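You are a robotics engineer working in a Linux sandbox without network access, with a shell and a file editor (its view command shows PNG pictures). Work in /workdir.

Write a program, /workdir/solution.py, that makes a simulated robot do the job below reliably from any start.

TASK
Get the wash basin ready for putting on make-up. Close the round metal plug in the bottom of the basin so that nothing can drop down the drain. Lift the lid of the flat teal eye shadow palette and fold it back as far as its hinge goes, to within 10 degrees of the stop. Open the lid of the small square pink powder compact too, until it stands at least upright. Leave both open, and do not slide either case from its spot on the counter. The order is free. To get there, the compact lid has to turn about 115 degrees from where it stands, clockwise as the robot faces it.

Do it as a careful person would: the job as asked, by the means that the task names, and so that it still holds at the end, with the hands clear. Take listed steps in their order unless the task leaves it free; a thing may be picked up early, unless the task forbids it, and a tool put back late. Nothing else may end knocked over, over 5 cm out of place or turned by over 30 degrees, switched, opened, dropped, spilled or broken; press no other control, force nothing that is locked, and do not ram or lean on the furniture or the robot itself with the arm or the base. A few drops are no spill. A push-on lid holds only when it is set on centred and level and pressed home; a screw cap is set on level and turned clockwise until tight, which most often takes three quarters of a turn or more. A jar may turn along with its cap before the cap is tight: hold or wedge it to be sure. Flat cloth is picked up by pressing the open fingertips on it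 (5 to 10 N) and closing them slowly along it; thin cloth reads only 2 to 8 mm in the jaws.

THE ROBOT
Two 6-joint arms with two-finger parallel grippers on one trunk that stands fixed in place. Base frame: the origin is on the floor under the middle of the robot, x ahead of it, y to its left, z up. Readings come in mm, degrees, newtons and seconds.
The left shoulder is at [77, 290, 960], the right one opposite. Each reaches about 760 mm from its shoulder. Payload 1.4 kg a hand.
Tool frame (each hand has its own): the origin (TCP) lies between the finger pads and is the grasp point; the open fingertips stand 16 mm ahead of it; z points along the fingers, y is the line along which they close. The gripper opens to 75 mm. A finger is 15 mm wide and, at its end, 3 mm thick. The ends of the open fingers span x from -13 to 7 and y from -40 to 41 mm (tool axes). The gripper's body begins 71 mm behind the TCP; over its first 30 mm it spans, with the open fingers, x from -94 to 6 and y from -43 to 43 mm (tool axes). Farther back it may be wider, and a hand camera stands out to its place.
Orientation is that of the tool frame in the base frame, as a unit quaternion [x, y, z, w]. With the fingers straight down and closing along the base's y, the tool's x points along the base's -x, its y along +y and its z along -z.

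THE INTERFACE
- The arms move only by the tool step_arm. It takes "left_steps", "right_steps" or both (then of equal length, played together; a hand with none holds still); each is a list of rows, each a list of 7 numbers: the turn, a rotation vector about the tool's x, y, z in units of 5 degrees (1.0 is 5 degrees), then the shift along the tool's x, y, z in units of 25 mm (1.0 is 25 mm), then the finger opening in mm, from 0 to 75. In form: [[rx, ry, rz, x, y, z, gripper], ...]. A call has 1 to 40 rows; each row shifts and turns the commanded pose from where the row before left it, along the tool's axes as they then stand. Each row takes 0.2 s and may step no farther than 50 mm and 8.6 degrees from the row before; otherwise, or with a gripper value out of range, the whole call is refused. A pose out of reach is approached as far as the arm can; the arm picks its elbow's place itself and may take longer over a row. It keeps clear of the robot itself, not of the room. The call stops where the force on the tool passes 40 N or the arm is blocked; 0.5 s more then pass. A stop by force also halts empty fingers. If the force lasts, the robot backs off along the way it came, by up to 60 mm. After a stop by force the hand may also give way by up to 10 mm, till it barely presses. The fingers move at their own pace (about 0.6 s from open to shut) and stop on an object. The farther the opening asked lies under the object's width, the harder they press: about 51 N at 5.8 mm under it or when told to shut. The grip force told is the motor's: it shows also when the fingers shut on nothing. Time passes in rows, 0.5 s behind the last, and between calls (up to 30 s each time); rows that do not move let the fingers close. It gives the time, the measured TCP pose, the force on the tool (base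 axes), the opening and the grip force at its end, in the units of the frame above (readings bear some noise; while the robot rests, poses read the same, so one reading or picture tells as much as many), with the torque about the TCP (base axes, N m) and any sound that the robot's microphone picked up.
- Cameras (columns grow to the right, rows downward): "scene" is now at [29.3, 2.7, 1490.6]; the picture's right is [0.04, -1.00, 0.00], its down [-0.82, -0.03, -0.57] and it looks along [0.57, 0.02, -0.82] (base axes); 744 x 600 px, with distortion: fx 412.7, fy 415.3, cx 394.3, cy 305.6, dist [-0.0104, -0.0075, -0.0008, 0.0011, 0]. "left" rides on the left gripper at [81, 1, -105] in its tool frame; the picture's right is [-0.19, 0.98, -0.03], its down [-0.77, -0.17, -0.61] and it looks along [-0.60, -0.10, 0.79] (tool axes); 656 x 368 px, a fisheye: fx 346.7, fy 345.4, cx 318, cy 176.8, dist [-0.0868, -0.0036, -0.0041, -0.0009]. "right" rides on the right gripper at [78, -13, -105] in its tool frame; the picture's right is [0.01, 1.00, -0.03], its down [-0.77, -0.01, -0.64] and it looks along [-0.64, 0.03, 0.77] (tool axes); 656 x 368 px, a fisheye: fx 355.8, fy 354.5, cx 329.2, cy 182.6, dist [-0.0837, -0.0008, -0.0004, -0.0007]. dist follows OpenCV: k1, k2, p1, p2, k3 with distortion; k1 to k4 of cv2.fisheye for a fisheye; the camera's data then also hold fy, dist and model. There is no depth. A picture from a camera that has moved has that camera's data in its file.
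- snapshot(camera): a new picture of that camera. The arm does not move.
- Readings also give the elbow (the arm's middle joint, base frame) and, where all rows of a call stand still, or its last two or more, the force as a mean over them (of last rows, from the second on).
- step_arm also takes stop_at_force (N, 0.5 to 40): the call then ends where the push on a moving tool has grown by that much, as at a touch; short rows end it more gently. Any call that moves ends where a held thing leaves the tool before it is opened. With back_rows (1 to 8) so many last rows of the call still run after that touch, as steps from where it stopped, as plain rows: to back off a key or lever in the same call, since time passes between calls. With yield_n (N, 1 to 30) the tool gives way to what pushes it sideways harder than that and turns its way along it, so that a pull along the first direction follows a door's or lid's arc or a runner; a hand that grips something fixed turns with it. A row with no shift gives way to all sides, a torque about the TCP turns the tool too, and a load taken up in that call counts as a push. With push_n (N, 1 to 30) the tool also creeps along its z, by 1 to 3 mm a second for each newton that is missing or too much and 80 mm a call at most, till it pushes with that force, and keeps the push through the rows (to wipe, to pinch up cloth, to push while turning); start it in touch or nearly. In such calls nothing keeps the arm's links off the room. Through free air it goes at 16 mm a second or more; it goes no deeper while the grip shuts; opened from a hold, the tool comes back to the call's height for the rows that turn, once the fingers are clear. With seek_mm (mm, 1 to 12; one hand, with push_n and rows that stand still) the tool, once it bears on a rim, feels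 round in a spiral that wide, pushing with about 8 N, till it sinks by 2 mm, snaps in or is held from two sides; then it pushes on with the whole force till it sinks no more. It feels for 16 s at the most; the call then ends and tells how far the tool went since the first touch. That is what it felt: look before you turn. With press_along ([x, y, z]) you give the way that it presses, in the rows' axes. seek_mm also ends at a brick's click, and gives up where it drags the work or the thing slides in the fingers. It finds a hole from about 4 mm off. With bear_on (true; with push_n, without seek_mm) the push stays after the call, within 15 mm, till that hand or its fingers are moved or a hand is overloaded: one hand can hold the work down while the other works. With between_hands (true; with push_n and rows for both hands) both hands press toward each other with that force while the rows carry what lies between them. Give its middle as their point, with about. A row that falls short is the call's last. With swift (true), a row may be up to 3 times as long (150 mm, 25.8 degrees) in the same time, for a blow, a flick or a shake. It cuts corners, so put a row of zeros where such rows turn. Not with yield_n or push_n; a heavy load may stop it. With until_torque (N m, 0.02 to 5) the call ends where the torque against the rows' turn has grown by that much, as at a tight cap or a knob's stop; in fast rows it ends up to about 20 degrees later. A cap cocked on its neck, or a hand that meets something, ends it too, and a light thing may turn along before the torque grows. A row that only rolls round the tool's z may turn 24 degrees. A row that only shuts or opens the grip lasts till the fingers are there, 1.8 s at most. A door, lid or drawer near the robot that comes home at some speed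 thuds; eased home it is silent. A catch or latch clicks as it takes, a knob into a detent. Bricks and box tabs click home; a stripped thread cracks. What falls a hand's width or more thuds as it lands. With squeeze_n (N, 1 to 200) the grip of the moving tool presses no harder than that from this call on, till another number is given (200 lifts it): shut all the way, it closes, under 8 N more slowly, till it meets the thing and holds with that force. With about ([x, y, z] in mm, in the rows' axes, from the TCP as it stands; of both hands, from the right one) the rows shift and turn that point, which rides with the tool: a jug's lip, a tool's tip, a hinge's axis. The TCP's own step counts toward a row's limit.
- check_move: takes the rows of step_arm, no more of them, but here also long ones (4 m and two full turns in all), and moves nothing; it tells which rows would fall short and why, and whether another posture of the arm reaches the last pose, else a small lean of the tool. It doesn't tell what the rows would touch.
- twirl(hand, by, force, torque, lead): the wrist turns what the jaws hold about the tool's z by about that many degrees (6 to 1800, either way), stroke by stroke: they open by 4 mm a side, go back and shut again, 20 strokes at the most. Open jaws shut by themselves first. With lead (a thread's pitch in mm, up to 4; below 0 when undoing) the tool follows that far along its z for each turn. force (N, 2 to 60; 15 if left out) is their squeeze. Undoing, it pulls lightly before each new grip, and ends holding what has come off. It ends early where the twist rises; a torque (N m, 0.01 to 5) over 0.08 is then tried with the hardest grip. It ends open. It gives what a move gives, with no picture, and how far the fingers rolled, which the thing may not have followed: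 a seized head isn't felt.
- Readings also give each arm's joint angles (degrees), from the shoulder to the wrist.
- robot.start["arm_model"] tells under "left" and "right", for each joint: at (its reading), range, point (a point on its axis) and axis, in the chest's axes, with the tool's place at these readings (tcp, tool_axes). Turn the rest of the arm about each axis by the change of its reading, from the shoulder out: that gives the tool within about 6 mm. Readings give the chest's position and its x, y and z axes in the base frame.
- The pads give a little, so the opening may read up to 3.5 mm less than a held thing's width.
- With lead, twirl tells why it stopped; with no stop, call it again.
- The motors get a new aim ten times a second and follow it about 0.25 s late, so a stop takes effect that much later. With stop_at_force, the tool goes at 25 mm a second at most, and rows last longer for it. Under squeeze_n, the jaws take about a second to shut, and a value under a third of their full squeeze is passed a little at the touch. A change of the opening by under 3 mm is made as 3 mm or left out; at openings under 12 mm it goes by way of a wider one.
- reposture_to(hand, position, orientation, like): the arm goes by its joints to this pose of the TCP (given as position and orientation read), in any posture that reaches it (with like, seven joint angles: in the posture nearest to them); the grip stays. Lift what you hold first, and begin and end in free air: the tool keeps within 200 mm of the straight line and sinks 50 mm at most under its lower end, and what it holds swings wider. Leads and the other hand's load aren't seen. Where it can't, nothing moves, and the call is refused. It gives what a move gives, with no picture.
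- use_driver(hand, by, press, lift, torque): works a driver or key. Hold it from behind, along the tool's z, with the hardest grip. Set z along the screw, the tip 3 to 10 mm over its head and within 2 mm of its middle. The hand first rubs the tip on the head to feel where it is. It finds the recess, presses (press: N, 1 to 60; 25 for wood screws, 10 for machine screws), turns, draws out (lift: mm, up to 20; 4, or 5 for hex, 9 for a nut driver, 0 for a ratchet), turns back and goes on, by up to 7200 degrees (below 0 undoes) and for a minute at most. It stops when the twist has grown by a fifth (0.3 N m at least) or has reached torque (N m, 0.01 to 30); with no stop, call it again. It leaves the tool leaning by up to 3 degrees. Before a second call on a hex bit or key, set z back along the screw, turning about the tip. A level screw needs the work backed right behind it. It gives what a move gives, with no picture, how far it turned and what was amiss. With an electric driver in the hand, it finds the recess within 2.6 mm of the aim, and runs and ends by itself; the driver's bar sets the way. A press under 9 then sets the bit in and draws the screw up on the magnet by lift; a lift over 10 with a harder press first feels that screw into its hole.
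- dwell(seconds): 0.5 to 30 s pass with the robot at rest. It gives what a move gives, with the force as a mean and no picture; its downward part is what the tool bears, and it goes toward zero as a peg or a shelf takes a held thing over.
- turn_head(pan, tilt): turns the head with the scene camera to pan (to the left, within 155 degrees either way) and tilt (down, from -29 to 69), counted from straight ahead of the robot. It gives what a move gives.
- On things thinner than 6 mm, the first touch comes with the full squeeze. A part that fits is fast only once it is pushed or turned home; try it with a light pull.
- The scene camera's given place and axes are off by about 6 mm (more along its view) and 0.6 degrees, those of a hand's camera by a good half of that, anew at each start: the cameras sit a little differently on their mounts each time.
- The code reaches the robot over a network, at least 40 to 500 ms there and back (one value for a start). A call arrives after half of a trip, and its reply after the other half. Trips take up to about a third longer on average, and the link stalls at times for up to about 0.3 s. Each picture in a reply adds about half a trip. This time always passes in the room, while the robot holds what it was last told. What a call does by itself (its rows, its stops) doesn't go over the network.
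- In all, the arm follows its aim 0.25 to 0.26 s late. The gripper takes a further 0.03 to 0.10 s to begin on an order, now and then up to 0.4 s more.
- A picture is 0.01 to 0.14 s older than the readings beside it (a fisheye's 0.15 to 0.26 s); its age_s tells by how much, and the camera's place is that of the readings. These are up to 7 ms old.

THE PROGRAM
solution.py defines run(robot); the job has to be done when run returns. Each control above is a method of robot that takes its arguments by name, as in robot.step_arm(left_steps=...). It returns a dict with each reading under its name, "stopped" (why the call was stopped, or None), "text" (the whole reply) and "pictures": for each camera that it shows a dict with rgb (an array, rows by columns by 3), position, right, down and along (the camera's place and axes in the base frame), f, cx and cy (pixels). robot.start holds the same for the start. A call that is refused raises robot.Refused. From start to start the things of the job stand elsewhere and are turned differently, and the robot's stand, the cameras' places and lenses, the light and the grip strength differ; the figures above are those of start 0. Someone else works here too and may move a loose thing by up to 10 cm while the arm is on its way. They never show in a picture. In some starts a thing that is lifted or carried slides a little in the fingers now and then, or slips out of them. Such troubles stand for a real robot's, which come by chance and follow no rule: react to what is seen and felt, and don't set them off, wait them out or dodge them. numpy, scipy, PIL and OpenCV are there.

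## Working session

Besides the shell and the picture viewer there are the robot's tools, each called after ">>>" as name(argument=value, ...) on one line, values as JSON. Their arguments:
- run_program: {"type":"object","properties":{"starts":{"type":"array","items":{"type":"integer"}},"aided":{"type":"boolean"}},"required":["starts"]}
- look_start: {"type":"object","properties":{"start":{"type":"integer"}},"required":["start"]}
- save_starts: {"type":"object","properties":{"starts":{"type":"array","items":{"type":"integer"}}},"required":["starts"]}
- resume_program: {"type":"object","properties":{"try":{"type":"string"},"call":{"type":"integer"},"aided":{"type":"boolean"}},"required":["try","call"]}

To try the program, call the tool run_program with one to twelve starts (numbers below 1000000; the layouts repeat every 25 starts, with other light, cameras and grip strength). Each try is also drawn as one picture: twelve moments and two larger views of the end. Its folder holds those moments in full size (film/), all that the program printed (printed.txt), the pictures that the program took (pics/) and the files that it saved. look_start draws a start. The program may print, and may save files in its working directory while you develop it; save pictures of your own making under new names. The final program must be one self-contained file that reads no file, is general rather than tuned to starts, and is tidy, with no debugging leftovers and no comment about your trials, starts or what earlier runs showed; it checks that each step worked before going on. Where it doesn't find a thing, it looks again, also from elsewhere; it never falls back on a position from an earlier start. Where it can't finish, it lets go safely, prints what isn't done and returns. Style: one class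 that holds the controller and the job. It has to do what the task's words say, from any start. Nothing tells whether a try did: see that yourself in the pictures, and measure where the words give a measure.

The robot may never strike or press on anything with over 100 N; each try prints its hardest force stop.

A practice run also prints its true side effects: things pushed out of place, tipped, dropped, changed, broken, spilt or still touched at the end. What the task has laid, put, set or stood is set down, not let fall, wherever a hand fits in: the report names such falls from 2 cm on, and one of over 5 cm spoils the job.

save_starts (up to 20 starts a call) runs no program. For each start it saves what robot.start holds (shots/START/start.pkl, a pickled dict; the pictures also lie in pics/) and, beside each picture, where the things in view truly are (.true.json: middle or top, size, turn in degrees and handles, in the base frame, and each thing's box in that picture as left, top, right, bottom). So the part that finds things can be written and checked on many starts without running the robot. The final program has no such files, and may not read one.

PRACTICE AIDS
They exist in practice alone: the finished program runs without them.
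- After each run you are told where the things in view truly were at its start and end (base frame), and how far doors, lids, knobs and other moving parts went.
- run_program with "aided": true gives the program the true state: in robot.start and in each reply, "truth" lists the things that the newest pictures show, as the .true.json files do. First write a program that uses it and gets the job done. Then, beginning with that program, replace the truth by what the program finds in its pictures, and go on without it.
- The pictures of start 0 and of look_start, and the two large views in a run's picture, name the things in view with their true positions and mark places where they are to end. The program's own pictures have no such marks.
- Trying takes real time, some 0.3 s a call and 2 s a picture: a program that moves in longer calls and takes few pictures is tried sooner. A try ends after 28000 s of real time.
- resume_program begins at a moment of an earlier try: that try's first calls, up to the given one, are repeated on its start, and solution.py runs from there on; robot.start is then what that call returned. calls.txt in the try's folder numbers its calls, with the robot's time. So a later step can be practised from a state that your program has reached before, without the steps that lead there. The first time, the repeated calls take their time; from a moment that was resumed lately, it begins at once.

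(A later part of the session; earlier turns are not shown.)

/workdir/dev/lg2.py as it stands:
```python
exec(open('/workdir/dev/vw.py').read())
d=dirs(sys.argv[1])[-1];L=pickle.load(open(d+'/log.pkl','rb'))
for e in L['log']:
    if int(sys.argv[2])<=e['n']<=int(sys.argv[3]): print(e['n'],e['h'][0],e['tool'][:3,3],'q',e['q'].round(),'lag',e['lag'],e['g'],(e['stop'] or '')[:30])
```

>>> run_program(starts=[100,101,102,103,104,105,106,107,108,109,110,111], aided=true)

```text
start 100: the program ran to its end; ended at 669 s after 381 calls; force stops 0; side effects: none; picture: runs/092_start100/film.png
truly, at the start (base frame, mm): basin stopper middle [588.0, -122.0, 700.0], slid to 14.0 (shut 0.0, open 14.0); compact lid middle [731.0, 101.0, 814.0], turned to -0.0 degrees (shut 0.0, open 115.0); compact lid middle [321.0, -78.0, 814.0], turned to -0.0 degrees (shut 0.0, open 115.0); powder compact middle [321.0, -78.0, 803.0], turned 6.0 degrees; soap pump middle [504.0, -322.0, 972.0], slid to -0.0 (shut 0.0, open 12.0); bath soap box middle [526.0, -394.0, 1054.0], turned -141.0 degrees; sprayer trigger middle [245.0, -504.0, 684.0], turned to -0.0 degrees (shut 0.0, open 9.0); soap bottle middle [500.0, -328.0, 875.0], turned -155.0 degrees; bidet sprayer middle [275.0, -525.0, 664.0], turned 129.0 degrees; framed picture middle [112.0, -754.0, 919.0], turned -141.0 degrees; flush lever middle [121.0, -500.0, 684.0], turned to -0.0 degrees (shut 0.0, open 32.0); small rubber duck middle [571.0, -343.0, 1058.0], turned -171.0 degrees; body lotion bottle middle [29.0, -707.0, 838.0], turned 167.0 degrees; tip-out tray middle [490.0, 59.0, 664.0], turned to -0.0 degrees (shut 0.0, open 40.0); tank lid middle [57.0, -699.0, 737.0], turned 129.0 degrees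; toothbrush middle [619.0, -344.0, 1129.0], turned -51.0 degrees
truly, at the end (base frame, mm): basin stopper middle [588.0, -122.0, 686.0], slid to 0.0 (shut 0.0, open 14.0); compact lid middle [777.0, 54.0, 842.0], turned to 114.9 degrees (shut 0.0, open 115.0); compact lid middle [322.0, -30.0, 836.0], turned to 114.9 degrees (shut 0.0, open 115.0); toothbrush middle [619.0, -344.0, 1129.0], turned -51.0 degrees; bathroom light switch middle [672.0, 297.0, 1202.0], turned to 50.0 degrees (shut 0.0, open 50.0); small rubber duck middle [571.0, -343.0, 1058.0], turned -171.0 degrees; bath soap box middle [526.0, -394.0, 1054.0], turned -141.0 degrees; fan switch middle [705.0, 257.0, 1193.0], turned to -0.0 degrees (shut 0.0, open 50.0); soap pump middle [504.0, -322.0, 972.0], slid to -0.0 (shut 0.0, open 12.0); right mirror door middle [490.0, -367.0, 1728.0], slid to 0.0 (shut 0.0, open 225.0)
truly, parts that move: basin stopper slides from 0 (shut) to 14 (open) mm: 14 at the start, 0 to 14 on the way, 0 at the end; compact lid turns from 0 (shut) to 115 (open) degrees: -0 at the start, -0 to -0 on the way, -0 at the end; compact lid turns from 0 (shut) to 115 (open) degrees: -0 at the start, -0 to -0 on the way, -0 at the end; soap pump slides from 0 (shut) to 12 (open) mm: -0 at the start, -0 to -0 on the way, -0 at the end; sprayer trigger turns from 0 (shut) to 9 (open) degrees: -0 at the start, -0 to -0 on the way, -0 at the end; flush lever turns from 0 (shut) to 32 (open) degrees: -0 at the start, -0 to -0 on the way, -0 at the end; tip-out tray turns from 0 (shut) to 40 (open) degrees: -0 at the start, -0 to -0 on the way, -0 at the end; bathroom light switch turns from 0 (shut) to 50 (open) degrees: 50 at the start, 50 to 50 on the way, 50 at the end

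start 101: the program ran to its end; ended at 476 s after 303 calls; force stops 0; side effects: none; picture: runs/092_start101/film.png
truly, at the start (base frame, mm): basin stopper middle [518.0, 348.0, 702.0], slid to 14.0 (shut 0.0, open 14.0); compact lid middle [343.0, 608.0, 815.0], turned to -0.0 degrees (shut 0.0, open 115.0); compact lid middle [339.0, 135.0, 815.0], turned to -0.0 degrees (shut 0.0, open 115.0); flush lever middle [486.0, -252.0, 686.0], turned to -0.0 degrees (shut 0.0, open 32.0); body lotion pump middle [591.0, -422.0, 945.0], slid to -0.0 (shut 0.0, open 12.0); body lotion bottle middle [596.0, -417.0, 840.0], turned -105.0 degrees; tank lid middle [592.0, -434.0, 739.0], turned 177.0 degrees; eye shadow palette middle [343.0, 608.0, 805.0], turned 125.0 degrees; sprayer trigger middle [573.0, -163.0, 686.0], turned to -0.0 degrees (shut 0.0, open 9.0); framed picture middle [670.0, -429.0, 921.0], turned -93.0 degrees; powder compact middle [339.0, 135.0, 805.0], turned -154.0 degrees; bidet sprayer middle [608.0, -155.0, 666.0], turned 177.0 degrees; tip-out tray middle [318.0, 396.0, 666.0], turned to -0.0 degrees (shut 0.0, open 40.0); fan switch middle [315.0, 688.0, 1195.0], turned to -0.0 degrees (shut 0.0, open 50.0); bathroom light switch middle [263.0, 690.0, 1204.0], turned to 50.0 degrees (shut 0.0, open 50.0); hot basin tap middle [672.0, 368.0, 848.0], turned to 0.0 degrees (shut 0.0, open 120.0)
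truly, at the end (base frame, mm): basin stopper middle [518.0, 348.0, 688.0], slid to 0.0 (shut 0.0, open 14.0); compact lid middle [299.0, 578.0, 843.0], turned to 114.8 degrees (shut 0.0, open 115.0); compact lid middle [355.0, 96.0, 836.0], turned to 114.9 degrees (shut 0.0, open 115.0); toothbrush middle [704.0, 222.0, 1131.0], turned -3.0 degrees; small rubber duck middle [671.0, 187.0, 1060.0], turned -123.0 degrees
truly, parts that move: basin stopper slides from 0 (shut) to 14 (open) mm: 14 at the start, -0 to 14 on the way, 0 at the end; compact lid turns from 0 (shut) to 115 (open) degrees: -0 at the start, -0 to -0 on the way, -0 at the end; compact lid turns from 0 (shut) to 115 (open) degrees: -0 at the start, -0 to -0 on the way, -0 at the end; flush lever turns from 0 (shut) to 32 (open) degrees: -0 at the start, -0 to -0 on the way, -0 at the end; body lotion pump slides from 0 (shut) to 12 (open) mm: -0 at the start, -0 to -0 on the way, -0 at the end; sprayer trigger turns from 0 (shut) to 9 (open) degrees: -0 at the start, -0 to -0 on the way, -0 at the end; tip-out tray turns from 0 (shut) to 40 (open) degrees: -0 at the start, -0 to -0 on the way, -0 at the end; fan switch turns from 0 (shut) to 50 (open) degrees: -0 at the start, -0 to -0 on the way, -0 at the end

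start 102: the program ran to its end; ended at 701 s after 412 calls; force stops 0; side effects: none; picture: runs/092_start102/film.png
truly, at the start (base frame, mm): basin stopper middle [694.0, 193.0, 711.0], slid to 14.0 (shut 0.0, open 14.0); compact lid middle [591.0, 437.0, 824.0], turned to -0.0 degrees (shut 0.0, open 115.0); compact lid middle [527.0, -69.0, 824.0], turned to -0.0 degrees (shut 0.0, open 115.0); bathroom light switch middle [392.0, 496.0, 1213.0], turned to 50.0 degrees (shut 0.0, open 50.0); fan switch middle [444.0, 501.0, 1204.0], turned to -0.0 degrees (shut 0.0, open 50.0); powder compact middle [527.0, -69.0, 814.0], turned 74.0 degrees; eye shadow palette middle [592.0, 436.0, 815.0], turned -127.0 degrees; tip-out tray middle [489.0, 213.0, 675.0], turned to -0.0 degrees (shut 0.0, open 40.0)
truly, at the end (base frame, mm): basin stopper middle [694.0, 193.0, 697.0], slid to 0.0 (shut 0.0, open 14.0); compact lid middle [639.0, 411.0, 852.0], turned to 115.0 degrees (shut 0.0, open 115.0); compact lid middle [487.0, -56.0, 845.0], turned to 114.2 degrees (shut 0.0, open 115.0); bathroom light switch middle [392.0, 496.0, 1213.0], turned to 50.0 degrees (shut 0.0, open 50.0); fan switch middle [444.0, 501.0, 1204.0], turned to -0.0 degrees (shut 0.0, open 50.0)
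truly, parts that move: basin stopper slides from 0 (shut) to 14 (open) mm: 14 at the start, -0 to 14 on the way, 0 at the end; compact lid turns from 0 (shut) to 115 (open) degrees: -0 at the start, -0 to -0 on the way, -0 at the end; compact lid turns from 0 (shut) to 115 (open) degrees: -0 at the start, -0 to -0 on the way, 0 at the end; bathroom light switch turns from 0 (shut) to 50 (open) degrees: 50 at the start, 50 to 50 on the way, 50 at the end; fan switch turns from 0 (shut) to 50 (open) degrees: -0 at the start, -0 to -0 on the way, -0 at the end; tip-out tray turns from 0 (shut) to 40 (open) degrees: -0 at the start, -0 to -0 on the way, -0 at the end; compact lid turns from 0 (shut) to 115 (open) degrees: -0 at the start, -0 to -0 on the way, -0 at the end; hot basin tap turns from 0 (shut) to 120 (open) degrees: 0 at the start, 0 to 0 on the way, 0 at the end

start 103: the program ran to its end; ended at 686 s after 416 calls; force stops 1, the hardest at 40 N; side effects: none; picture: runs/092_start103/film.png
truly, at the start (base frame, mm): basin stopper middle [691.0, -33.0, 695.0], slid to 14.0 (shut 0.0, open 14.0); compact lid middle [635.0, 243.0, 810.0], turned to -0.0 degrees (shut 0.0, open 115.0); compact lid middle [493.0, -217.0, 809.0], turned to -0.0 degrees (shut 0.0, open 115.0); bathroom light switch middle [436.0, 309.0, 1198.0], turned to 50.0 degrees (shut 0.0, open 50.0); fan switch middle [488.0, 307.0, 1188.0], turned to -0.0 degrees (shut 0.0, open 50.0); powder compact middle [494.0, -217.0, 799.0], turned -104.0 degrees; tip-out tray middle [491.0, 15.0, 660.0], turned to -0.0 degrees (shut 0.0, open 40.0)
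truly, at the end (base frame, mm): basin stopper middle [691.0, -33.0, 681.0], slid to 0.0 (shut 0.0, open 14.0); compact lid middle [691.0, 244.0, 837.0], turned to 115.0 degrees (shut 0.0, open 115.0); compact lid middle [538.0, -222.0, 833.0], turned to 103.0 degrees (shut 0.0, open 115.0); bathroom light switch middle [436.0, 309.0, 1198.0], turned to 50.0 degrees (shut 0.0, open 50.0); fan switch middle [488.0, 307.0, 1188.0], turned to -0.0 degrees (shut 0.0, open 50.0)
truly, parts that move: basin stopper slides from 0 (shut) to 14 (open) mm: 14 at the start, -0 to 14 on the way, 0 at the end; compact lid turns from 0 (shut) to 115 (open) degrees: -0 at the start, -0 to -0 on the way, -0 at the end; compact lid turns from 0 (shut) to 115 (open) degrees: -0 at the start, -0 to -0 on the way, -0 at the end; bathroom light switch turns from 0 (shut) to 50 (open) degrees: 50 at the start, 50 to 50 on the way, 50 at the end; fan switch turns from 0 (shut) to 50 (open) degrees: -0 at the start, -0 to -0 on the way, -0 at the end; tip-out tray turns from 0 (shut) to 40 (open) degrees: -0 at the start, -0 to -0 on the way, -0 at the end; hot basin tap turns from 0 (shut) to 120 (open) degrees: 0 at the start, 0 to 0 on the way, 0 at the end; cold basin tap turns from 0 (shut) to 120 (open) degrees: 0 at the start, 0 to 0 on the way, 0 at the end

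start 104: the program ran to its end; ended at 716 s after 449 calls; force stops 0; side effects: none; picture: runs/092_start104/film.png
truly, at the start (base frame, mm): basin stopper middle [586.0, -1.0, 710.0], slid to 14.0 (shut 0.0, open 14.0); compact lid middle [631.0, 307.0, 824.0], turned to -0.0 degrees (shut 0.0, open 115.0); compact lid middle [320.0, -63.0, 822.0], turned to -0.0 degrees (shut 0.0, open 115.0); framed picture middle [230.0, -708.0, 930.0], turned -130.0 degrees; body lotion bottle middle [179.0, -653.0, 849.0], turned -142.0 degrees; sprayer trigger middle [316.0, -438.0, 695.0], turned to -0.0 degrees (shut 0.0, open 9.0); bidet sprayer middle [349.0, -453.0, 674.0], turned 140.0 degrees; flush lever middle [193.0, -456.0, 695.0], turned to -0.0 degrees (shut 0.0, open 32.0); bath soap box middle [573.0, -279.0, 1065.0], turned -130.0 degrees; soap pump middle [527.0, -197.0, 982.0], slid to -0.0 (shut 0.0, open 12.0); soap bottle middle [524.0, -204.0, 885.0], turned -150.0 degrees; powder compact middle [320.0, -62.0, 813.0], turned -5.0 degrees; tank lid middle [166.0, -664.0, 748.0], turned 140.0 degrees; tip-out tray middle [458.0, 160.0, 675.0], turned to -0.0 degrees (shut 0.0, open 40.0); eye shadow palette middle [631.0, 307.0, 814.0], turned 149.0 degrees; small rubber duck middle [609.0, -221.0, 1068.0], turned -160.0 degrees
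truly, at the end (base frame, mm): basin stopper middle [586.0, -1.0, 696.0], slid to -0.0 (shut 0.0, open 14.0); compact lid middle [607.0, 255.0, 853.0], turned to 114.9 degrees (shut 0.0, open 115.0); compact lid middle [321.0, -24.0, 842.0], turned to 115.0 degrees (shut 0.0, open 115.0); bathroom light switch middle [594.0, 426.0, 1212.0], turned to 50.0 degrees (shut 0.0, open 50.0); fan switch middle [634.0, 392.0, 1203.0], turned to -0.0 degrees (shut 0.0, open 50.0); toothbrush middle [656.0, -214.0, 1140.0], turned -40.0 degrees; bath soap box middle [573.0, -279.0, 1065.0], turned -130.0 degrees; small rubber duck middle [609.0, -221.0, 1068.0], turned -160.0 degrees; right mirror door middle [533.0, -259.0, 1738.0], slid to 0.0 (shut 0.0, open 225.0); soap pump middle [527.0, -197.0, 982.0], slid to -0.0 (shut 0.0, open 12.0)
truly, parts that move: basin stopper slides from 0 (shut) to 14 (open) mm: 14 at the start, -0 to 14 on the way, -0 at the end; compact lid turns from 0 (shut) to 115 (open) degrees: -0 at the start, -0 to -0 on the way, -0 at the end; compact lid turns from 0 (shut) to 115 (open) degrees: -0 at the start, -0 to -0 on the way, -0 at the end; sprayer trigger turns from 0 (shut) to 9 (open) degrees: -0 at the start, -0 to -0 on the way, -0 at the end; flush lever turns from 0 (shut) to 32 (open) degrees: -0 at the start, -0 to -0 on the way, -0 at the end; soap pump slides from 0 (shut) to 12 (open) mm: -0 at the start, -0 to -0 on the way, -0 at the end; tip-out tray turns from 0 (shut) to 40 (open) degrees: -0 at the start, -0 to -0 on the way, -0 at the end; bathroom light switch turns from 0 (shut) to 50 (open) degrees: 50 at the start, 50 to 50 on the way, 50 at the end

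start 105: the program ran to its end; ended at 873 s after 440 calls; force stops 0; side effects: none; picture: runs/092_start105/film.png
truly, at the start (base frame, mm): basin stopper middle [613.0, -42.0, 701.0], slid to 14.0 (shut 0.0, open 14.0); compact lid middle [751.0, 192.0, 816.0], turned to -0.0 degrees (shut 0.0, open 115.0); compact lid middle [317.0, -76.0, 814.0], turned to -0.0 degrees (shut 0.0, open 115.0); powder compact middle [318.0, -75.0, 805.0], turned -54.0 degrees; soap pump middle [585.0, -295.0, 973.0], slid to -0.0 (shut 0.0, open 12.0); soap bottle middle [579.0, -300.0, 876.0], turned -169.0 degrees; bath soap box middle [588.0, -319.0, 1056.0], turned -133.0 degrees; small rubber duck middle [626.0, -263.0, 1059.0], turned -163.0 degrees; tip-out tray middle [492.0, 125.0, 666.0], turned to -0.0 degrees (shut 0.0, open 40.0); cold basin tap middle [668.0, -207.0, 847.0], turned to 0.0 degrees (shut 0.0, open 120.0); toothbrush middle [673.0, -258.0, 1131.0], turned -43.0 degrees; drain lift rod middle [718.0, -178.0, 870.0], slid to -0.0 (shut 0.0, open 20.0)
truly, at the end (base frame, mm): basin stopper middle [613.0, -42.0, 687.0], slid to 0.0 (shut 0.0, open 14.0); compact lid middle [800.0, 160.0, 844.0], turned to 115.0 degrees (shut 0.0, open 115.0); compact lid middle [354.0, -48.0, 836.0], turned to 115.0 degrees (shut 0.0, open 115.0); bathroom light switch middle [640.0, 385.0, 1204.0], turned to 50.0 degrees (shut 0.0, open 50.0); toothbrush middle [673.0, -258.0, 1131.0], turned -43.0 degrees; fan switch middle [678.0, 349.0, 1194.0], turned to -0.0 degrees (shut 0.0, open 50.0); bath soap box middle [588.0, -319.0, 1056.0], turned -133.0 degrees; small rubber duck middle [626.0, -263.0, 1059.0], turned -163.0 degrees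; right mirror door middle [549.0, -297.0, 1729.0], slid to 0.0 (shut 0.0, open 225.0)
truly, parts that move: basin stopper slides from 0 (shut) to 14 (open) mm: 14 at the start, -0 to 14 on the way, 0 at the end; compact lid turns from 0 (shut) to 115 (open) degrees: -0 at the start, -0 to -0 on the way, -0 at the end; compact lid turns from 0 (shut) to 115 (open) degrees: -0 at the start, -0 to -0 on the way, -0 at the end; soap pump slides from 0 (shut) to 12 (open) mm: -0 at the start, -0 to -0 on the way, -0 at the end; tip-out tray turns from 0 (shut) to 40 (open) degrees: -0 at the start, -0 to -0 on the way, -0 at the end; cold basin tap turns from 0 (shut) to 120 (open) degrees: 0 at the start, 0 to 0 on the way, 0 at the end; drain lift rod slides from 0 (shut) to 20 (open) mm: -0 at the start, -0 to 20 on the way, 20 at the end; bathroom light switch turns from 0 (shut) to 50 (open) degrees: 50 at the start, 50 to 50 on the way, 50 at the end

start 106: the program ran to its end; ended at 493 s after 309 calls; force stops 0; side effects: none; picture: runs/092_start106/film.png
truly, at the start (base frame, mm): basin stopper middle [532.0, 342.0, 703.0], slid to 14.0 (shut 0.0, open 14.0); compact lid middle [513.0, 607.0, 817.0], turned to -0.0 degrees (shut 0.0, open 115.0); compact lid middle [438.0, 104.0, 816.0], turned to -0.0 degrees (shut 0.0, open 115.0); powder compact middle [438.0, 104.0, 806.0], turned 75.0 degrees; tip-out tray middle [333.0, 392.0, 667.0], turned to -0.0 degrees (shut 0.0, open 40.0); fan switch middle [332.0, 683.0, 1195.0], turned to -0.0 degrees (shut 0.0, open 50.0); bathroom light switch middle [280.0, 686.0, 1205.0], turned to 50.0 degrees (shut 0.0, open 50.0); eye shadow palette middle [513.0, 606.0, 807.0], turned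 173.0 degrees; soap pump middle [605.0, 150.0, 974.0], slid to -0.0 (shut 0.0, open 12.0); soap bottle middle [606.0, 143.0, 877.0], turned -113.0 degrees; hot basin tap middle [687.0, 361.0, 849.0], turned to 0.0 degrees (shut 0.0, open 120.0); bath soap box middle [691.0, 113.0, 1057.0], turned -93.0 degrees; drain lift rod middle [701.0, 305.0, 871.0], slid to -0.0 (shut 0.0, open 20.0)
truly, at the end (base frame, mm): basin stopper middle [532.0, 342.0, 689.0], slid to 0.0 (shut 0.0, open 14.0); compact lid middle [511.0, 558.0, 846.0], turned to 115.0 degrees (shut 0.0, open 115.0); compact lid middle [398.0, 115.0, 839.0], turned to 115.0 degrees (shut 0.0, open 115.0); toothbrush middle [717.0, 215.0, 1132.0], turned -3.0 degrees; small rubber duck middle [684.0, 180.0, 1060.0], turned -123.0 degrees
truly, parts that move: basin stopper slides from 0 (shut) to 14 (open) mm: 14 at the start, 0 to 14 on the way, 0 at the end; compact lid turns from 0 (shut) to 115 (open) degrees: -0 at the start, -0 to -0 on the way, -0 at the end; compact lid turns from 0 (shut) to 115 (open) degrees: -0 at the start, -0 to -0 on the way, -0 at the end; tip-out tray turns from 0 (shut) to 40 (open) degrees: -0 at the start, -0 to -0 on the way, -0 at the end; fan switch turns from 0 (shut) to 50 (open) degrees: -0 at the start, -0 to -0 on the way, -0 at the end; bathroom light switch turns from 0 (shut) to 50 (open) degrees: 50 at the start, 50 to 50 on the way, 50 at the end; soap pump slides from 0 (shut) to 12 (open) mm: -0 at the start, -0 to -0 on the way, -0 at the end; hot basin tap turns from 0 (shut) to 120 (open) degrees: 0 at the start, 0 to 0 on the way, 0 at the end

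start 107: the program ran to its end; ended at 465 s after 294 calls; force stops 0; side effects: none; picture: runs/092_start107/film.png
truly, at the start (base frame, mm): basin stopper middle [560.0, -61.0, 693.0], slid to 14.0 (shut 0.0, open 14.0); compact lid middle [650.0, 217.0, 804.0], turned to -0.0 degrees (shut 0.0, open 115.0); compact lid middle [348.0, -160.0, 806.0], turned to -0.0 degrees (shut 0.0, open 115.0); soap pump middle [432.0, -236.0, 964.0], slid to -0.0 (shut 0.0, open 12.0); powder compact middle [348.0, -159.0, 796.0], turned 37.0 degrees; soap bottle middle [426.0, -241.0, 867.0], turned -171.0 degrees; small rubber duck middle [541.0, -281.0, 1050.0], turned -171.0 degrees; bath soap box middle [496.0, -332.0, 1047.0], turned -141.0 degrees; cold basin tap middle [591.0, -232.0, 839.0], turned to 0.0 degrees (shut 0.0, open 120.0); toothbrush middle [589.0, -283.0, 1122.0], turned -51.0 degrees; drain lift rod middle [645.0, -211.0, 861.0], slid to -0.0 (shut 0.0, open 20.0); tip-out tray middle [464.0, 121.0, 657.0], turned to -0.0 degrees (shut 0.0, open 40.0); hot basin tap middle [677.0, -163.0, 839.0], turned to 0.0 degrees (shut 0.0, open 120.0); eye shadow palette middle [650.0, 217.0, 795.0], turned -169.0 degrees; bathroom light switch middle [647.0, 357.0, 1195.0], turned to 50.0 degrees (shut 0.0, open 50.0)
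truly, at the end (base frame, mm): basin stopper middle [560.0, -61.0, 679.0], slid to 0.0 (shut 0.0, open 14.0); compact lid middle [656.0, 164.0, 830.0], turned to 115.0 degrees (shut 0.0, open 115.0); compact lid middle [328.0, -134.0, 826.0], turned to 115.0 degrees (shut 0.0, open 115.0); toothbrush middle [589.0, -283.0, 1122.0], turned -51.0 degrees; bathroom light switch middle [647.0, 357.0, 1195.0], turned to 50.0 degrees (shut 0.0, open 50.0); bath soap box middle [496.0, -332.0, 1047.0], turned -141.0 degrees; small rubber duck middle [541.0, -281.0, 1050.0], turned -171.0 degrees; fan switch middle [680.0, 317.0, 1185.0], turned to -0.0 degrees (shut 0.0, open 50.0); right mirror door middle [460.0, -305.0, 1720.0], slid to 0.0 (shut 0.0, open 225.0); soap pump middle [432.0, -236.0, 964.0], slid to -0.0 (shut 0.0, open 12.0)
truly, parts that move: basin stopper slides from 0 (shut) to 14 (open) mm: 14 at the start, -0 to 14 on the way, 0 at the end; compact lid turns from 0 (shut) to 115 (open) degrees: -0 at the start, -0 to -0 on the way, -0 at the end; compact lid turns from 0 (shut) to 115 (open) degrees: -0 at the start, -0 to -0 on the way, -0 at the end; soap pump slides from 0 (shut) to 12 (open) mm: -0 at the start, -0 to -0 on the way, -0 at the end; cold basin tap turns from 0 (shut) to 120 (open) degrees: 0 at the start, 0 to 0 on the way, 0 at the end; drain lift rod slides from 0 (shut) to 20 (open) mm: -0 at the start, -0 to 20 on the way, 20 at the end; tip-out tray turns from 0 (shut) to 40 (open) degrees: -0 at the start, -0 to -0 on the way, -0 at the end; hot basin tap turns from 0 (shut) to 120 (open) degrees: 0 at the start, 0 to 0 on the way, 0 at the end

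start 108: the program ran to its end; ended at 664 s after 350 calls; force stops 0; side effects: none; picture: runs/092_start108/film.png
truly, at the start (base frame, mm): basin stopper middle [593.0, -1.0, 706.0], slid to 14.0 (shut 0.0, open 14.0); compact lid middle [683.0, 240.0, 819.0], turned to -0.0 degrees (shut 0.0, open 115.0); compact lid middle [432.0, -170.0, 819.0], turned to -0.0 degrees (shut 0.0, open 115.0); powder compact middle [432.0, -170.0, 809.0], turned -41.0 degrees; soap pump middle [557.0, -199.0, 977.0], slid to -0.0 (shut 0.0, open 12.0); soap bottle middle [553.0, -205.0, 880.0], turned -156.0 degrees; bath soap box middle [589.0, -280.0, 1060.0], turned -129.0 degrees; small rubber duck middle [623.0, -221.0, 1063.0], turned -159.0 degrees; tip-out tray middle [460.0, 156.0, 670.0], turned to -0.0 degrees (shut 0.0, open 40.0); cold basin tap middle [661.0, -162.0, 852.0], turned to 0.0 degrees (shut 0.0, open 120.0); toothbrush middle [669.0, -212.0, 1135.0], turned -39.0 degrees; eye shadow palette middle [682.0, 240.0, 810.0], turned 26.0 degrees; hot basin tap middle [730.0, -76.0, 852.0], turned to 0.0 degrees (shut 0.0, open 120.0); sprayer trigger middle [337.0, -446.0, 690.0], turned to -0.0 degrees (shut 0.0, open 9.0)
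truly, at the end (base frame, mm): basin stopper middle [593.0, -1.0, 692.0], slid to -0.0 (shut 0.0, open 14.0); compact lid middle [664.0, 289.0, 843.0], turned to 115.0 degrees (shut 0.0, open 115.0); compact lid middle [461.0, -132.0, 840.0], turned to 114.8 degrees (shut 0.0, open 115.0); toothbrush middle [669.0, -212.0, 1135.0], turned -39.0 degrees; bathroom light switch middle [588.0, 426.0, 1208.0], turned to 50.0 degrees (shut 0.0, open 50.0); bath soap box middle [589.0, -280.0, 1060.0], turned -129.0 degrees; small rubber duck middle [623.0, -221.0, 1063.0], turned -159.0 degrees; fan switch middle [629.0, 393.0, 1199.0], turned to -0.0 degrees (shut 0.0, open 50.0); soap pump middle [557.0, -199.0, 977.0], slid to -0.0 (shut 0.0, open 12.0); right mirror door middle [548.0, -261.0, 1733.0], slid to 0.0 (shut 0.0, open 225.0)
truly, parts that move: basin stopper slides from 0 (shut) to 14 (open) mm: 14 at the start, -0 to 14 on the way, -0 at the end; compact lid turns from 0 (shut) to 115 (open) degrees: -0 at the start, -0 to -0 on the way, -0 at the end; compact lid turns from 0 (shut) to 115 (open) degrees: -0 at the start, -0 to -0 on the way, -0 at the end; soap pump slides from 0 (shut) to 12 (open) mm: -0 at the start, -0 to -0 on the way, -0 at the end; tip-out tray turns from 0 (shut) to 40 (open) degrees: -0 at the start, -0 to -0 on the way, -0 at the end; cold basin tap turns from 0 (shut) to 120 (open) degrees: 0 at the start, 0 to 0 on the way, 0 at the end; hot basin tap turns from 0 (shut) to 120 (open) degrees: 0 at the start, 0 to 0 on the way, 0 at the end; sprayer trigger turns from 0 (shut) to 9 (open) degrees: -0 at the start, -0 to -0 on the way, -0 at the end

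start 109: the program ran to its end; ended at 610 s after 309 calls; force stops 0; side effects: none; picture: runs/092_start109/film.png
truly, at the start (base frame, mm): basin stopper middle [623.0, -96.0, 701.0], slid to 14.0 (shut 0.0, open 14.0); compact lid middle [729.0, 208.0, 814.0], turned to -0.0 degrees (shut 0.0, open 115.0); compact lid middle [380.0, -108.0, 814.0], turned to -0.0 degrees (shut 0.0, open 115.0); body lotion pump middle [100.0, -666.0, 947.0], slid to -0.0 (shut 0.0, open 12.0); sprayer trigger middle [280.0, -479.0, 685.0], turned to -0.0 degrees (shut 0.0, open 9.0); bidet sprayer middle [310.0, -500.0, 665.0], turned 129.0 degrees; body lotion bottle middle [108.0, -666.0, 842.0], turned -153.0 degrees; framed picture middle [148.0, -729.0, 923.0], turned -141.0 degrees; bath soap box middle [562.0, -368.0, 1056.0], turned -141.0 degrees; powder compact middle [380.0, -107.0, 804.0], turned -58.0 degrees; soap pump middle [540.0, -289.0, 973.0], slid to -0.0 (shut 0.0, open 12.0); flush lever middle [156.0, -475.0, 685.0], turned to -0.0 degrees (shut 0.0, open 32.0); soap bottle middle [535.0, -296.0, 876.0], turned -154.0 degrees; small rubber duck middle [607.0, -317.0, 1059.0], turned -171.0 degrees; tank lid middle [93.0, -674.0, 740.0], turned 129.0 degrees; tip-out tray middle [525.0, 85.0, 665.0], turned to -0.0 degrees (shut 0.0, open 40.0)
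truly, at the end (base frame, mm): basin stopper middle [623.0, -96.0, 687.0], slid to 0.0 (shut 0.0, open 14.0); compact lid middle [695.0, 248.0, 841.0], turned to 114.9 degrees (shut 0.0, open 115.0); compact lid middle [421.0, -86.0, 836.0], turned to 115.0 degrees (shut 0.0, open 115.0); toothbrush middle [654.0, -318.0, 1131.0], turned -51.0 degrees; bath soap box middle [562.0, -368.0, 1056.0], turned -141.0 degrees; small rubber duck middle [607.0, -317.0, 1059.0], turned -171.0 degrees; bathroom light switch middle [706.0, 323.0, 1203.0], turned to 50.0 degrees (shut 0.0, open 50.0); right mirror door middle [526.0, -341.0, 1729.0], slid to 0.0 (shut 0.0, open 225.0); fan switch middle [739.0, 282.0, 1194.0], turned to -0.0 degrees (shut 0.0, open 50.0); soap pump middle [540.0, -289.0, 973.0], slid to -0.0 (shut 0.0, open 12.0)
truly, parts that move: basin stopper slides from 0 (shut) to 14 (open) mm: 14 at the start, -0 to 14 on the way, 0 at the end; compact lid turns from 0 (shut) to 115 (open) degrees: -0 at the start, -0 to -0 on the way, -0 at the end; compact lid turns from 0 (shut) to 115 (open) degrees: -0 at the start, -0 to -0 on the way, -0 at the end; body lotion pump slides from 0 (shut) to 12 (open) mm: -0 at the start, -0 to -0 on the way, -0 at the end; sprayer trigger turns from 0 (shut) to 9 (open) degrees: -0 at the start, -0 to -0 on the way, -0 at the end; soap pump slides from 0 (shut) to 12 (open) mm: -0 at the start, -0 to -0 on the way, -0 at the end; flush lever turns from 0 (shut) to 32 (open) degrees: -0 at the start, -0 to -0 on the way, -0 at the end; tip-out tray turns from 0 (shut) to 40 (open) degrees: -0 at the start, -0 to -0 on the way, -0 at the end

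start 110: the program ran to its end; ended at 706 s after 353 calls; force stops 0; side effects: none; picture: runs/092_start110/film.png
truly, at the start (base frame, mm): basin stopper middle [619.0, -71.0, 708.0], slid to 14.0 (shut 0.0, open 14.0); compact lid middle [701.0, 201.0, 820.0], turned to -0.0 degrees (shut 0.0, open 115.0); compact lid middle [364.0, -104.0, 820.0], turned to -0.0 degrees (shut 0.0, open 115.0); powder compact middle [364.0, -104.0, 811.0], turned -133.0 degrees; soap pump middle [589.0, -265.0, 980.0], slid to -0.0 (shut 0.0, open 12.0); soap bottle middle [583.0, -270.0, 882.0], turned -173.0 degrees; bath soap box middle [576.0, -346.0, 1062.0], turned -137.0 degrees; small rubber duck middle [617.0, -292.0, 1066.0], turned -167.0 degrees; tip-out tray middle [508.0, 103.0, 672.0], turned to -0.0 degrees (shut 0.0, open 40.0); cold basin tap middle [663.0, -239.0, 854.0], turned to 0.0 degrees (shut 0.0, open 120.0); toothbrush middle [665.0, -290.0, 1137.0], turned -47.0 degrees; eye shadow palette middle [701.0, 201.0, 811.0], turned -164.0 degrees; drain lift rod middle [715.0, -214.0, 877.0], slid to -0.0 (shut 0.0, open 20.0)
truly, at the end (base frame, mm): basin stopper middle [619.0, -71.0, 694.0], slid to 0.0 (shut 0.0, open 14.0); compact lid middle [721.0, 147.0, 847.0], turned to 114.8 degrees (shut 0.0, open 115.0); compact lid middle [396.0, -135.0, 843.0], turned to 105.1 degrees (shut 0.0, open 115.0); bathroom light switch middle [672.0, 353.0, 1210.0], turned to 50.0 degrees (shut 0.0, open 50.0); fan switch middle [708.0, 315.0, 1201.0], turned to -0.0 degrees (shut 0.0, open 50.0); toothbrush middle [665.0, -290.0, 1137.0], turned -47.0 degrees; bath soap box middle [576.0, -346.0, 1062.0], turned -137.0 degrees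; right mirror door middle [538.0, -322.0, 1735.0], slid to 0.0 (shut 0.0, open 225.0); small rubber duck middle [617.0, -292.0, 1066.0], turned -167.0 degrees
truly, parts that move: basin stopper slides from 0 (shut) to 14 (open) mm: 14 at the start, -0 to 14 on the way, 0 at the end; compact lid turns from 0 (shut) to 115 (open) degrees: -0 at the start, -0 to -0 on the way, -0 at the end; compact lid turns from 0 (shut) to 115 (open) degrees: -0 at the start, -0 to -0 on the way, -0 at the end; soap pump slides from 0 (shut) to 12 (open) mm: -0 at the start, -0 to -0 on the way, -0 at the end; tip-out tray turns from 0 (shut) to 40 (open) degrees: -0 at the start, -0 to -0 on the way, -0 at the end; cold basin tap turns from 0 (shut) to 120 (open) degrees: 0 at the start, 0 to 0 on the way, 0 at the end; drain lift rod slides from 0 (shut) to 20 (open) mm: -0 at the start, -0 to 20 on the way, 20 at the end; bathroom light switch turns from 0 (shut) to 50 (open) degrees: 50 at the start, 50 to 50 on the way, 50 at the end

start 111: the program ran to its end; ended at 636 s after 360 calls; force stops 0; side effects: none; picture: runs/092_start111/film.png
truly, at the start (base frame, mm): basin stopper middle [495.0, 409.0, 706.0], slid to 14.0 (shut 0.0, open 14.0); compact lid middle [454.0, 684.0, 819.0], turned to -0.0 degrees (shut 0.0, open 115.0); compact lid middle [473.0, 177.0, 818.0], turned to -0.0 degrees (shut 0.0, open 115.0); powder compact middle [473.0, 176.0, 809.0], turned 108.0 degrees; tip-out tray middle [291.0, 438.0, 670.0], turned to -0.0 degrees (shut 0.0, open 40.0); soap pump middle [631.0, 218.0, 978.0], slid to -0.0 (shut 0.0, open 12.0); hot basin tap middle [646.0, 444.0, 852.0], turned to 0.0 degrees (shut 0.0, open 120.0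); cold basin tap middle [652.0, 334.0, 852.0], turned to 0.0 degrees (shut 0.0, open 120.0); eye shadow palette middle [454.0, 684.0, 810.0], turned 161.0 degrees; drain lift rod middle [666.0, 390.0, 875.0], slid to -0.0 (shut 0.0, open 20.0); small rubber duck middle [663.0, 265.0, 1064.0], turned -117.0 degrees; soap bottle middle [632.0, 211.0, 880.0], turned -118.0 degrees; fan switch middle [260.0, 728.0, 1199.0], turned to -0.0 degrees (shut 0.0, open 50.0); bathroom light switch middle [208.0, 725.0, 1208.0], turned to 50.0 degrees (shut 0.0, open 50.0); toothbrush middle [692.0, 302.0, 1135.0], turned 3.0 degrees; bath soap box middle [677.0, 198.0, 1060.0], turned -87.0 degrees
truly, at the end (base frame, mm): basin stopper middle [495.0, 409.0, 692.0], slid to 0.0 (shut 0.0, open 14.0); compact lid middle [434.0, 641.0, 846.0], turned to 115.0 degrees (shut 0.0, open 115.0); compact lid middle [437.0, 166.0, 836.0], turned to 115.0 degrees (shut 0.0, open 115.0); toothbrush middle [692.0, 302.0, 1135.0], turned 3.0 degrees; small rubber duck middle [663.0, 265.0, 1064.0], turned -117.0 degrees; bath soap box middle [677.0, 198.0, 1060.0], turned -87.0 degrees
truly, parts that move: basin stopper slides from 0 (shut) to 14 (open) mm: 14 at the start, -0 to 14 on the way, 0 at the end; compact lid turns from 0 (shut) to 115 (open) degrees: -0 at the start, -0 to -0 on the way, -0 at the end; compact lid turns from 0 (shut) to 115 (open) degrees: -0 at the start, -0 to -0 on the way, -0 at the end; tip-out tray turns from 0 (shut) to 40 (open) degrees: -0 at the start, -0 to -0 on the way, -0 at the end; soap pump slides from 0 (shut) to 12 (open) mm: -0 at the start, -0 to -0 on the way, -0 at the end; hot basin tap turns from 0 (shut) to 120 (open) degrees: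 0 at the start, 0 to 0 on the way, 0 at the end; cold basin tap turns from 0 (shut) to 120 (open) degrees: 0 at the start, 0 to 0 on the way, 0 at the end; drain lift rod slides from 0 (shut) to 20 (open) mm: -0 at the start, -0 to 20 on the way, 20 at the end
```

```bash
cd /workdir; dev/tr 092 | grep '^==\|SEEN\|Trying\|Not done\|TEXT\|^AT' | uniq | cut -c1-130
```

```text
== runs/092_start100 381 668.5 s step_arm
SEEN compact lid 112 [5. 2.] -0.0 true 115 off [4. 2. 0.] yaw -1
241 TEXT left hand out of reach, approached as far as the arm can: row 1 (row 1: the arm can't take that pose from this posture; s
Trying again, as the left camera has lost the palette.
SEEN palette lid 51 [6. 3.] 1.0 true 52 off [6. 1. 0.] yaw 1
SEEN palette lid 116 [19. -1.] 5.0 true 115 off [18. -1. -1.] yaw 4
== runs/092_start101 303 475.8 s step_arm
61 TEXT right hand out of reach, approached as far as the arm can: row 2 (row 2: joint 4 at its end (1 is at the shoulder); short 
SEEN compact lid 114 [-3. -0.] 1.0 true 115 off [-4. -1.  0.] yaw 1
SEEN palette lid 117 [5. 2.] -1.0 true 115 off [2. 1. 0.] yaw -1
== runs/092_start102 412 701.2 s step_arm
64 TEXT right hand out of reach, approached as far as the arm can: row 2 (row 2: joint 4 at its end (1 is at the shoulder); short 
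SEEN compact lid 112 [-20.   2.] 4.0 true 115 off [-20.   3.   0.] yaw 1
SEEN compact lid 111 [-0.  0.] -0.0 true 114 off [1. 0. 0.] yaw -2
SEEN palette lid 106 [6. 6.] -0.0 true 115 off [8. 5. 0.] yaw -1
SEEN palette lid 117 [7. 6.] 0.0 true 115 off [9. 6. 0.] yaw -2
== runs/092_start103 416 686.3 s step_arm
31 TEXT stopped in row 7 (right hand): the force on the tool passed its limit at 40 N (the readings are from after the stop); the 
SEEN compact lid 103 [7. 5.] -1.0 true 103 off [6. 6. 0.] yaw -1
AT [0. 0.] 0.0 true -0 off [0. 0. 0.] yaw 0
AT [24. -1.] -11.0 true -0 off [23.  0.  0.] yaw -10
SEEN palette lid 55 [-1.  1.] -0.0 true 55 off [-2. -1.  0.] yaw -1
SEEN palette lid 116 [ 3. -1.] -5.0 true 115 off [ 2. -2.  0.] yaw -6
== runs/092_start104 449 716.0 s step_arm
SEEN compact lid 112 [-3. -2.] 2.0 true 115 off [-3. -2.  0.] yaw 1
226 TEXT the left forearm leant on something, up to 10 N
227 TEXT the left forearm leant on something, up to 10 N
228 TEXT the left forearm leant on something, up to 10 N
Trying again: opening the palette, as the left arm is in something's way.
AT [4. 9.] -4.0 true -0 off [4. 9. 0.] yaw -4
Trying again: opening the palette, as the scene camera has lost the palette.
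Not done: opening the palette, as the scene camera has lost the palette.
== runs/092_start105 440 872.5 s step_arm
SEEN compact lid 113 [1. 2.] -0.0 true 115 off [1. 1. 0.] yaw 0
AT [0. 0.] 0.0 true -0 off [0. 0. 0.] yaw 0
AT [-12. -31.] 20.0 true -0 off [-12. -31.  -1.] yaw 19
AT [  9. -10.] 54.0 true -0 off [ 8. -9. -2.] yaw 53
AT [  5. -13.] 60.0 true -0 off [  4. -12.  -2.] yaw 60
SEEN palette lid 49 [ 4. -6.] -1.0 true 47 off [-12. -22.   0.] yaw -1
SEEN palette lid 113 [11. -7.] -2.0 true 115 off [ -6. -23.   0.] yaw -1
== runs/092_start106 309 493.3 s step_arm
SEEN compact lid 116 [ 3. -2.] -1.0 true 115 off [ 4. -3.  0.] yaw -2
293 TEXT right hand out of reach, approached as far as the arm can: row 1 (row 1: the arm can't take that pose from this posture; 
SEEN palette lid 117 [4. 6.] 5.0 true 115 off [4. 2. 0.] yaw 1
== runs/092_start107 294 464.9 s step_arm
SEEN compact lid 113 [ 4. -9.] 1.0 true 115 off [ 4. -9.  0.] yaw -1
SEEN palette lid 117 [-1. -4.] -1.0 true 115 off [-2. -5.  0.] yaw -1
== runs/092_start108 350 664.1 s step_arm
108 TEXT stopped in row 9 (left hand): the held thing left the tool; the commanded pose is now the measured one
Trying again, as the compact has slipped from a hand.
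130 TEXT stopped in row 7 (left hand): the held thing left the tool; the commanded pose is now the measured one
Trying again, as the compact has slipped from a hand.
SEEN compact lid 115 [2. 4.] 1.0 true 115 off [2. 4. 0.] yaw 2
SEEN palette lid 116 [4. 3.] 2.0 true 115 off [5. 3. 0.] yaw 1
== runs/092_start109 309 609.8 s step_arm
60 TEXT left hand out of reach, approached as far as the arm can: row 11 (row 11: the arm can't take that pose from this posture; 
61 TEXT left hand out of reach, approached as far as the arm can: row 2 (row 2: the arm can't take that pose from this posture; sh
SEEN compact lid 115 [ 3. -1.] -1.0 true 115 off [ 4. -1.  0.] yaw -1
186 TEXT left hand out of reach, approached as far as the arm can: row 11 (row 11: the arm is stretched; short by 6.0 mm and 0.0 d
SEEN palette lid 115 [-2. -3.] 1.0 true 115 off [-2. -3.  0.] yaw 0
== runs/092_start110 353 706.3 s step_arm
Trying again, as the right camera has lost the compact.
Trying again, as the lid doesn't stand as expected.
SEEN compact lid 103 [ 5. -5.] -1.0 true 105 off [ 4. -5.  0.] yaw -0
SEEN palette lid 117 [ 9. -4.] -3.0 true 115 off [ 8. -5.  0.] yaw -2
== runs/092_start111 360 636.1 s step_arm
SEEN compact lid 114 [3. 2.] -0.0 true 115 off [2. 2. 0.] yaw -1
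AT [0. 0.] 0.0 true -0 off [0. 0. 0.] yaw 0
AT [-14. -18.] -20.0 true -0 off [-14. -19.   0.] yaw -20
SEEN palette lid 117 [-3.  8.] 4.0 true 115 off [-4.  5. -1.] yaw 1
```

```bash
cd /workdir && sed -n '/MARK palette/,$p' runs/092_start104/track.txt | grep -v ' sup ' | cut -c1-150; tail -12 runs/092_start104/track.txt; echo; head -12 runs/092_start103/track.txt; python dev/lg2.py 092_start103 20 34; cat dev/fits.py
```

```text
MARK palette 142 228.1
TAKE palette left [-60.2  -0.3  16.3] [ 86.6   0.  -50. ] score -15.0
226 TEXT the left forearm leant on something, up to 10 N
227 TEXT the left forearm leant on something, up to 10 N
228 TEXT the left forearm leant on something, up to 10 N
Trying again: opening the palette, as the left arm is in something's way.
MARK palette 230 361.5
AT [4. 9.] -4.0 true -0 off [4. 9. 0.] yaw -4
  PLAN 14 cost 13 [-56.  38.] to [-0.  1.] 10.0
AT [4. 9.] -4.0 true -0 off [4. 9. 0.] yaw -4
  PLAN -84 cost 45 [56. 38.] to [-19.  -6.] -46.0
TAKE palette left [-60.2  -0.3  16.3] [ 86.6   0.  -50. ] score 3.0
MARK up308 308 494.1
SETTING (0, 10, -1) 119 24
TAKE palette right [-18.   -0.1   5.9] [55.9  0.  82.9] score 31.0
TAKE palette left [22.  -0.1 14.5] [ 55.9   0.  -82.9] score 32.0
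TAKE palette left [  0.  -16.1  57.7] [ 17.4 -49.2 -85.3] score 15.0
MARK down432 432 682.9
DOWN palette 119
Trying again: opening the palette, as the scene camera has lost the palette.
MARK palette 446 712.4
Not done: opening the palette, as the scene camera has lost the palette.
415 l sup 0.66 k1.074 L55 [-77.6  29.7 118.6] y [ -1  48 -31] 40.0 56.2
418 l sup 0.59 k1.074 L55 [-60.3  24.1 102.8] y [  0  47 -33] 40.0 55.9
420 l sup 0.61 k1.074 L55 [-41.8   8.6  87.8] y [  1  47 -33] 40.0 55.7
423 l sup 0.66 k1.074 L54 [-15.8  -3.1  69.3] y [  0  47 -33] 40.0 55.4
425 l sup 0.55 k1.074 L55 [ -2.  -13.2  54.4] y [  0  47 -32] 40.0 55.2
428 l sup 0.55 k1.074 L55 [ -2.  -13.1  54.4] y [  0  47 -33] 5.8 55.4
MARK down432 432 682.9
434 l sup 0.54 k1.074 L116 [ -3.4 -62.6  53.8] y [ 0 51 25] 5.8 115.0
DOWN palette 119
Trying again: opening the palette, as the scene camera has lost the palette.
MARK palette 446 712.4
Not done: opening the palette, as the scene camera has lost the palette.

ROOM [-12.6  15.1   8. ] 0.4
MARK plug 17 8.3
31 TEXT stopped in row 7 (right hand): the force on the tool passed its limit at 40 N (the readings are from after the stop); the commanded pose is now the me
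PRESS right 7 aim [693.7 -23.6 702.2] level 707
DROP 15.0
MARK compact 37 47.2
40 r sup 1.00 k1.060 L0 [-46.6 -16.8  93.6] y [-23  52   4] 75.0 -0.0
TAKE compact right [0.  1.6 8.1] [   0.    0. -100.] score 23.0
44 r sup 1.00 k1.060 L0 [-7.8 13.6 93.7] y [ 0 57  4] 75.0 -0.0
46 r sup 1.00 k1.060 L0 [-10.1   0.6  70.3] y [-1 57  0] 75.0 -0.0
48 r sup 1.00 k1.060 L0 [-3.4 -0.2 55.8] y [ 0 57  0] 75.0 -0.0
50 r sup 0.99 k1.060 L0 [-1.3 -0.8 35.2] y [ 0 57  0] 75.0 -0.0
20 r [619.5 -37.2 831. ] q [22. 55. 69. 21. 94. 96.] lag [ 0.4  1.7 -1.9  0.9  0.3  0.4] 0.0 
22 r [657.4 -35.9 793.1] q [21. 68. 52. 24. 94. 95.] lag [-0.2  0.4 -0.2  0.7 -0.5 -0. ] 0.0 
24 r [685.7 -30.4 755.4] q [21. 85. 28. 31. 94. 95.] lag [ 0.2 -0.9  1.1 -0.5 -0.2  0.2] 0.0 
25 r [685.5 -27.4 758.3] q [21. 84. 28. 31. 93. 95.] lag [ 0.2 -0.8  1.5 -0.8 -0.4  0.2] 0.0 
26 r [684.2 -26.3 754.8] q [21. 84. 28. 30. 92. 95.] lag [ 0.1 -0.8  1.4 -0.5 -0.3  0.2] 0.0 
27 r [684.  -25.8 737.1] q [21. 87. 28. 29. 93. 95.] lag [ 0.2 -1.6  2.7 -1.3  0.3  0.1] 0.0 
28 r [683.1 -25.5 731.8] q [21. 87. 29. 27. 94. 95.] lag [ 0.1 -1.6  2.5 -1.1  0.3  0.1] 0.0 
29 r [682.1 -25.3 728.8] q [21. 86. 32. 25. 94. 95.] lag [ 0.1 -0.7  1.2 -0.9  0.6  0. ] 0.0 
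30 r [690.4 -24.7 726.7] q [21. 89. 28. 24. 94. 95.] lag [ 0.2 -0.3  1.8 -0.7  0.5  0.1] 0.0 
31 r [689.  -26.3 719.2] q [21. 89. 28. 24. 94. 95.] lag [-0. -0.  0. -0. -0. -0.] 0.0 stopped in row 7 (right hand):
32 r [687.  -27.1 754.8] q [21. 83. 33. 26. 94. 95.] lag [-0.  -0.7 -0.3  0.5  0.  -0.1] 0.0 
33 r [635.6 -38.4 815.1] q [22. 59. 66. 18. 94. 96.] lag [-0.1 -1.1  0.5 -1.1  0.3 -0.1] 0.0 
34 r [ 354.6 -177.  1359.5] q [ 13. -31.  96.  11.  71.   0.] lag [-0.8 -1.   1.4 -1.2 -0.8 -0. ] 0.0 
# fits.py RUN [n ...] : overlays of the tracked fits
exec(open('/workdir/dev/vw.py').read())
d=dirs(sys.argv[1])[-1];V=[v for v in views(d) if (str(v.n) in sys.argv[2:] if sys.argv[2:] else hasattr(v,'guess'))];ims=[]
for v in V:
    im=bgr(v)
    if hasattr(v,'guess'): dots(im,outline(v,SimpleNamespace(**getattr(v,'fit',v.guess)))[1][::2],(0,0,255) if hasattr(v,'fit') else (0,255,255))
    ims.append(cv2.resize(im,(520,292),interpolation=cv2.INTER_AREA) if v.fisheye else crop(im,np.array(im.shape[1::-1])/2-[0,60],520,292,.9)[0])
sheet(ims,min(3,len(ims)),[v.tag for v in V])
```

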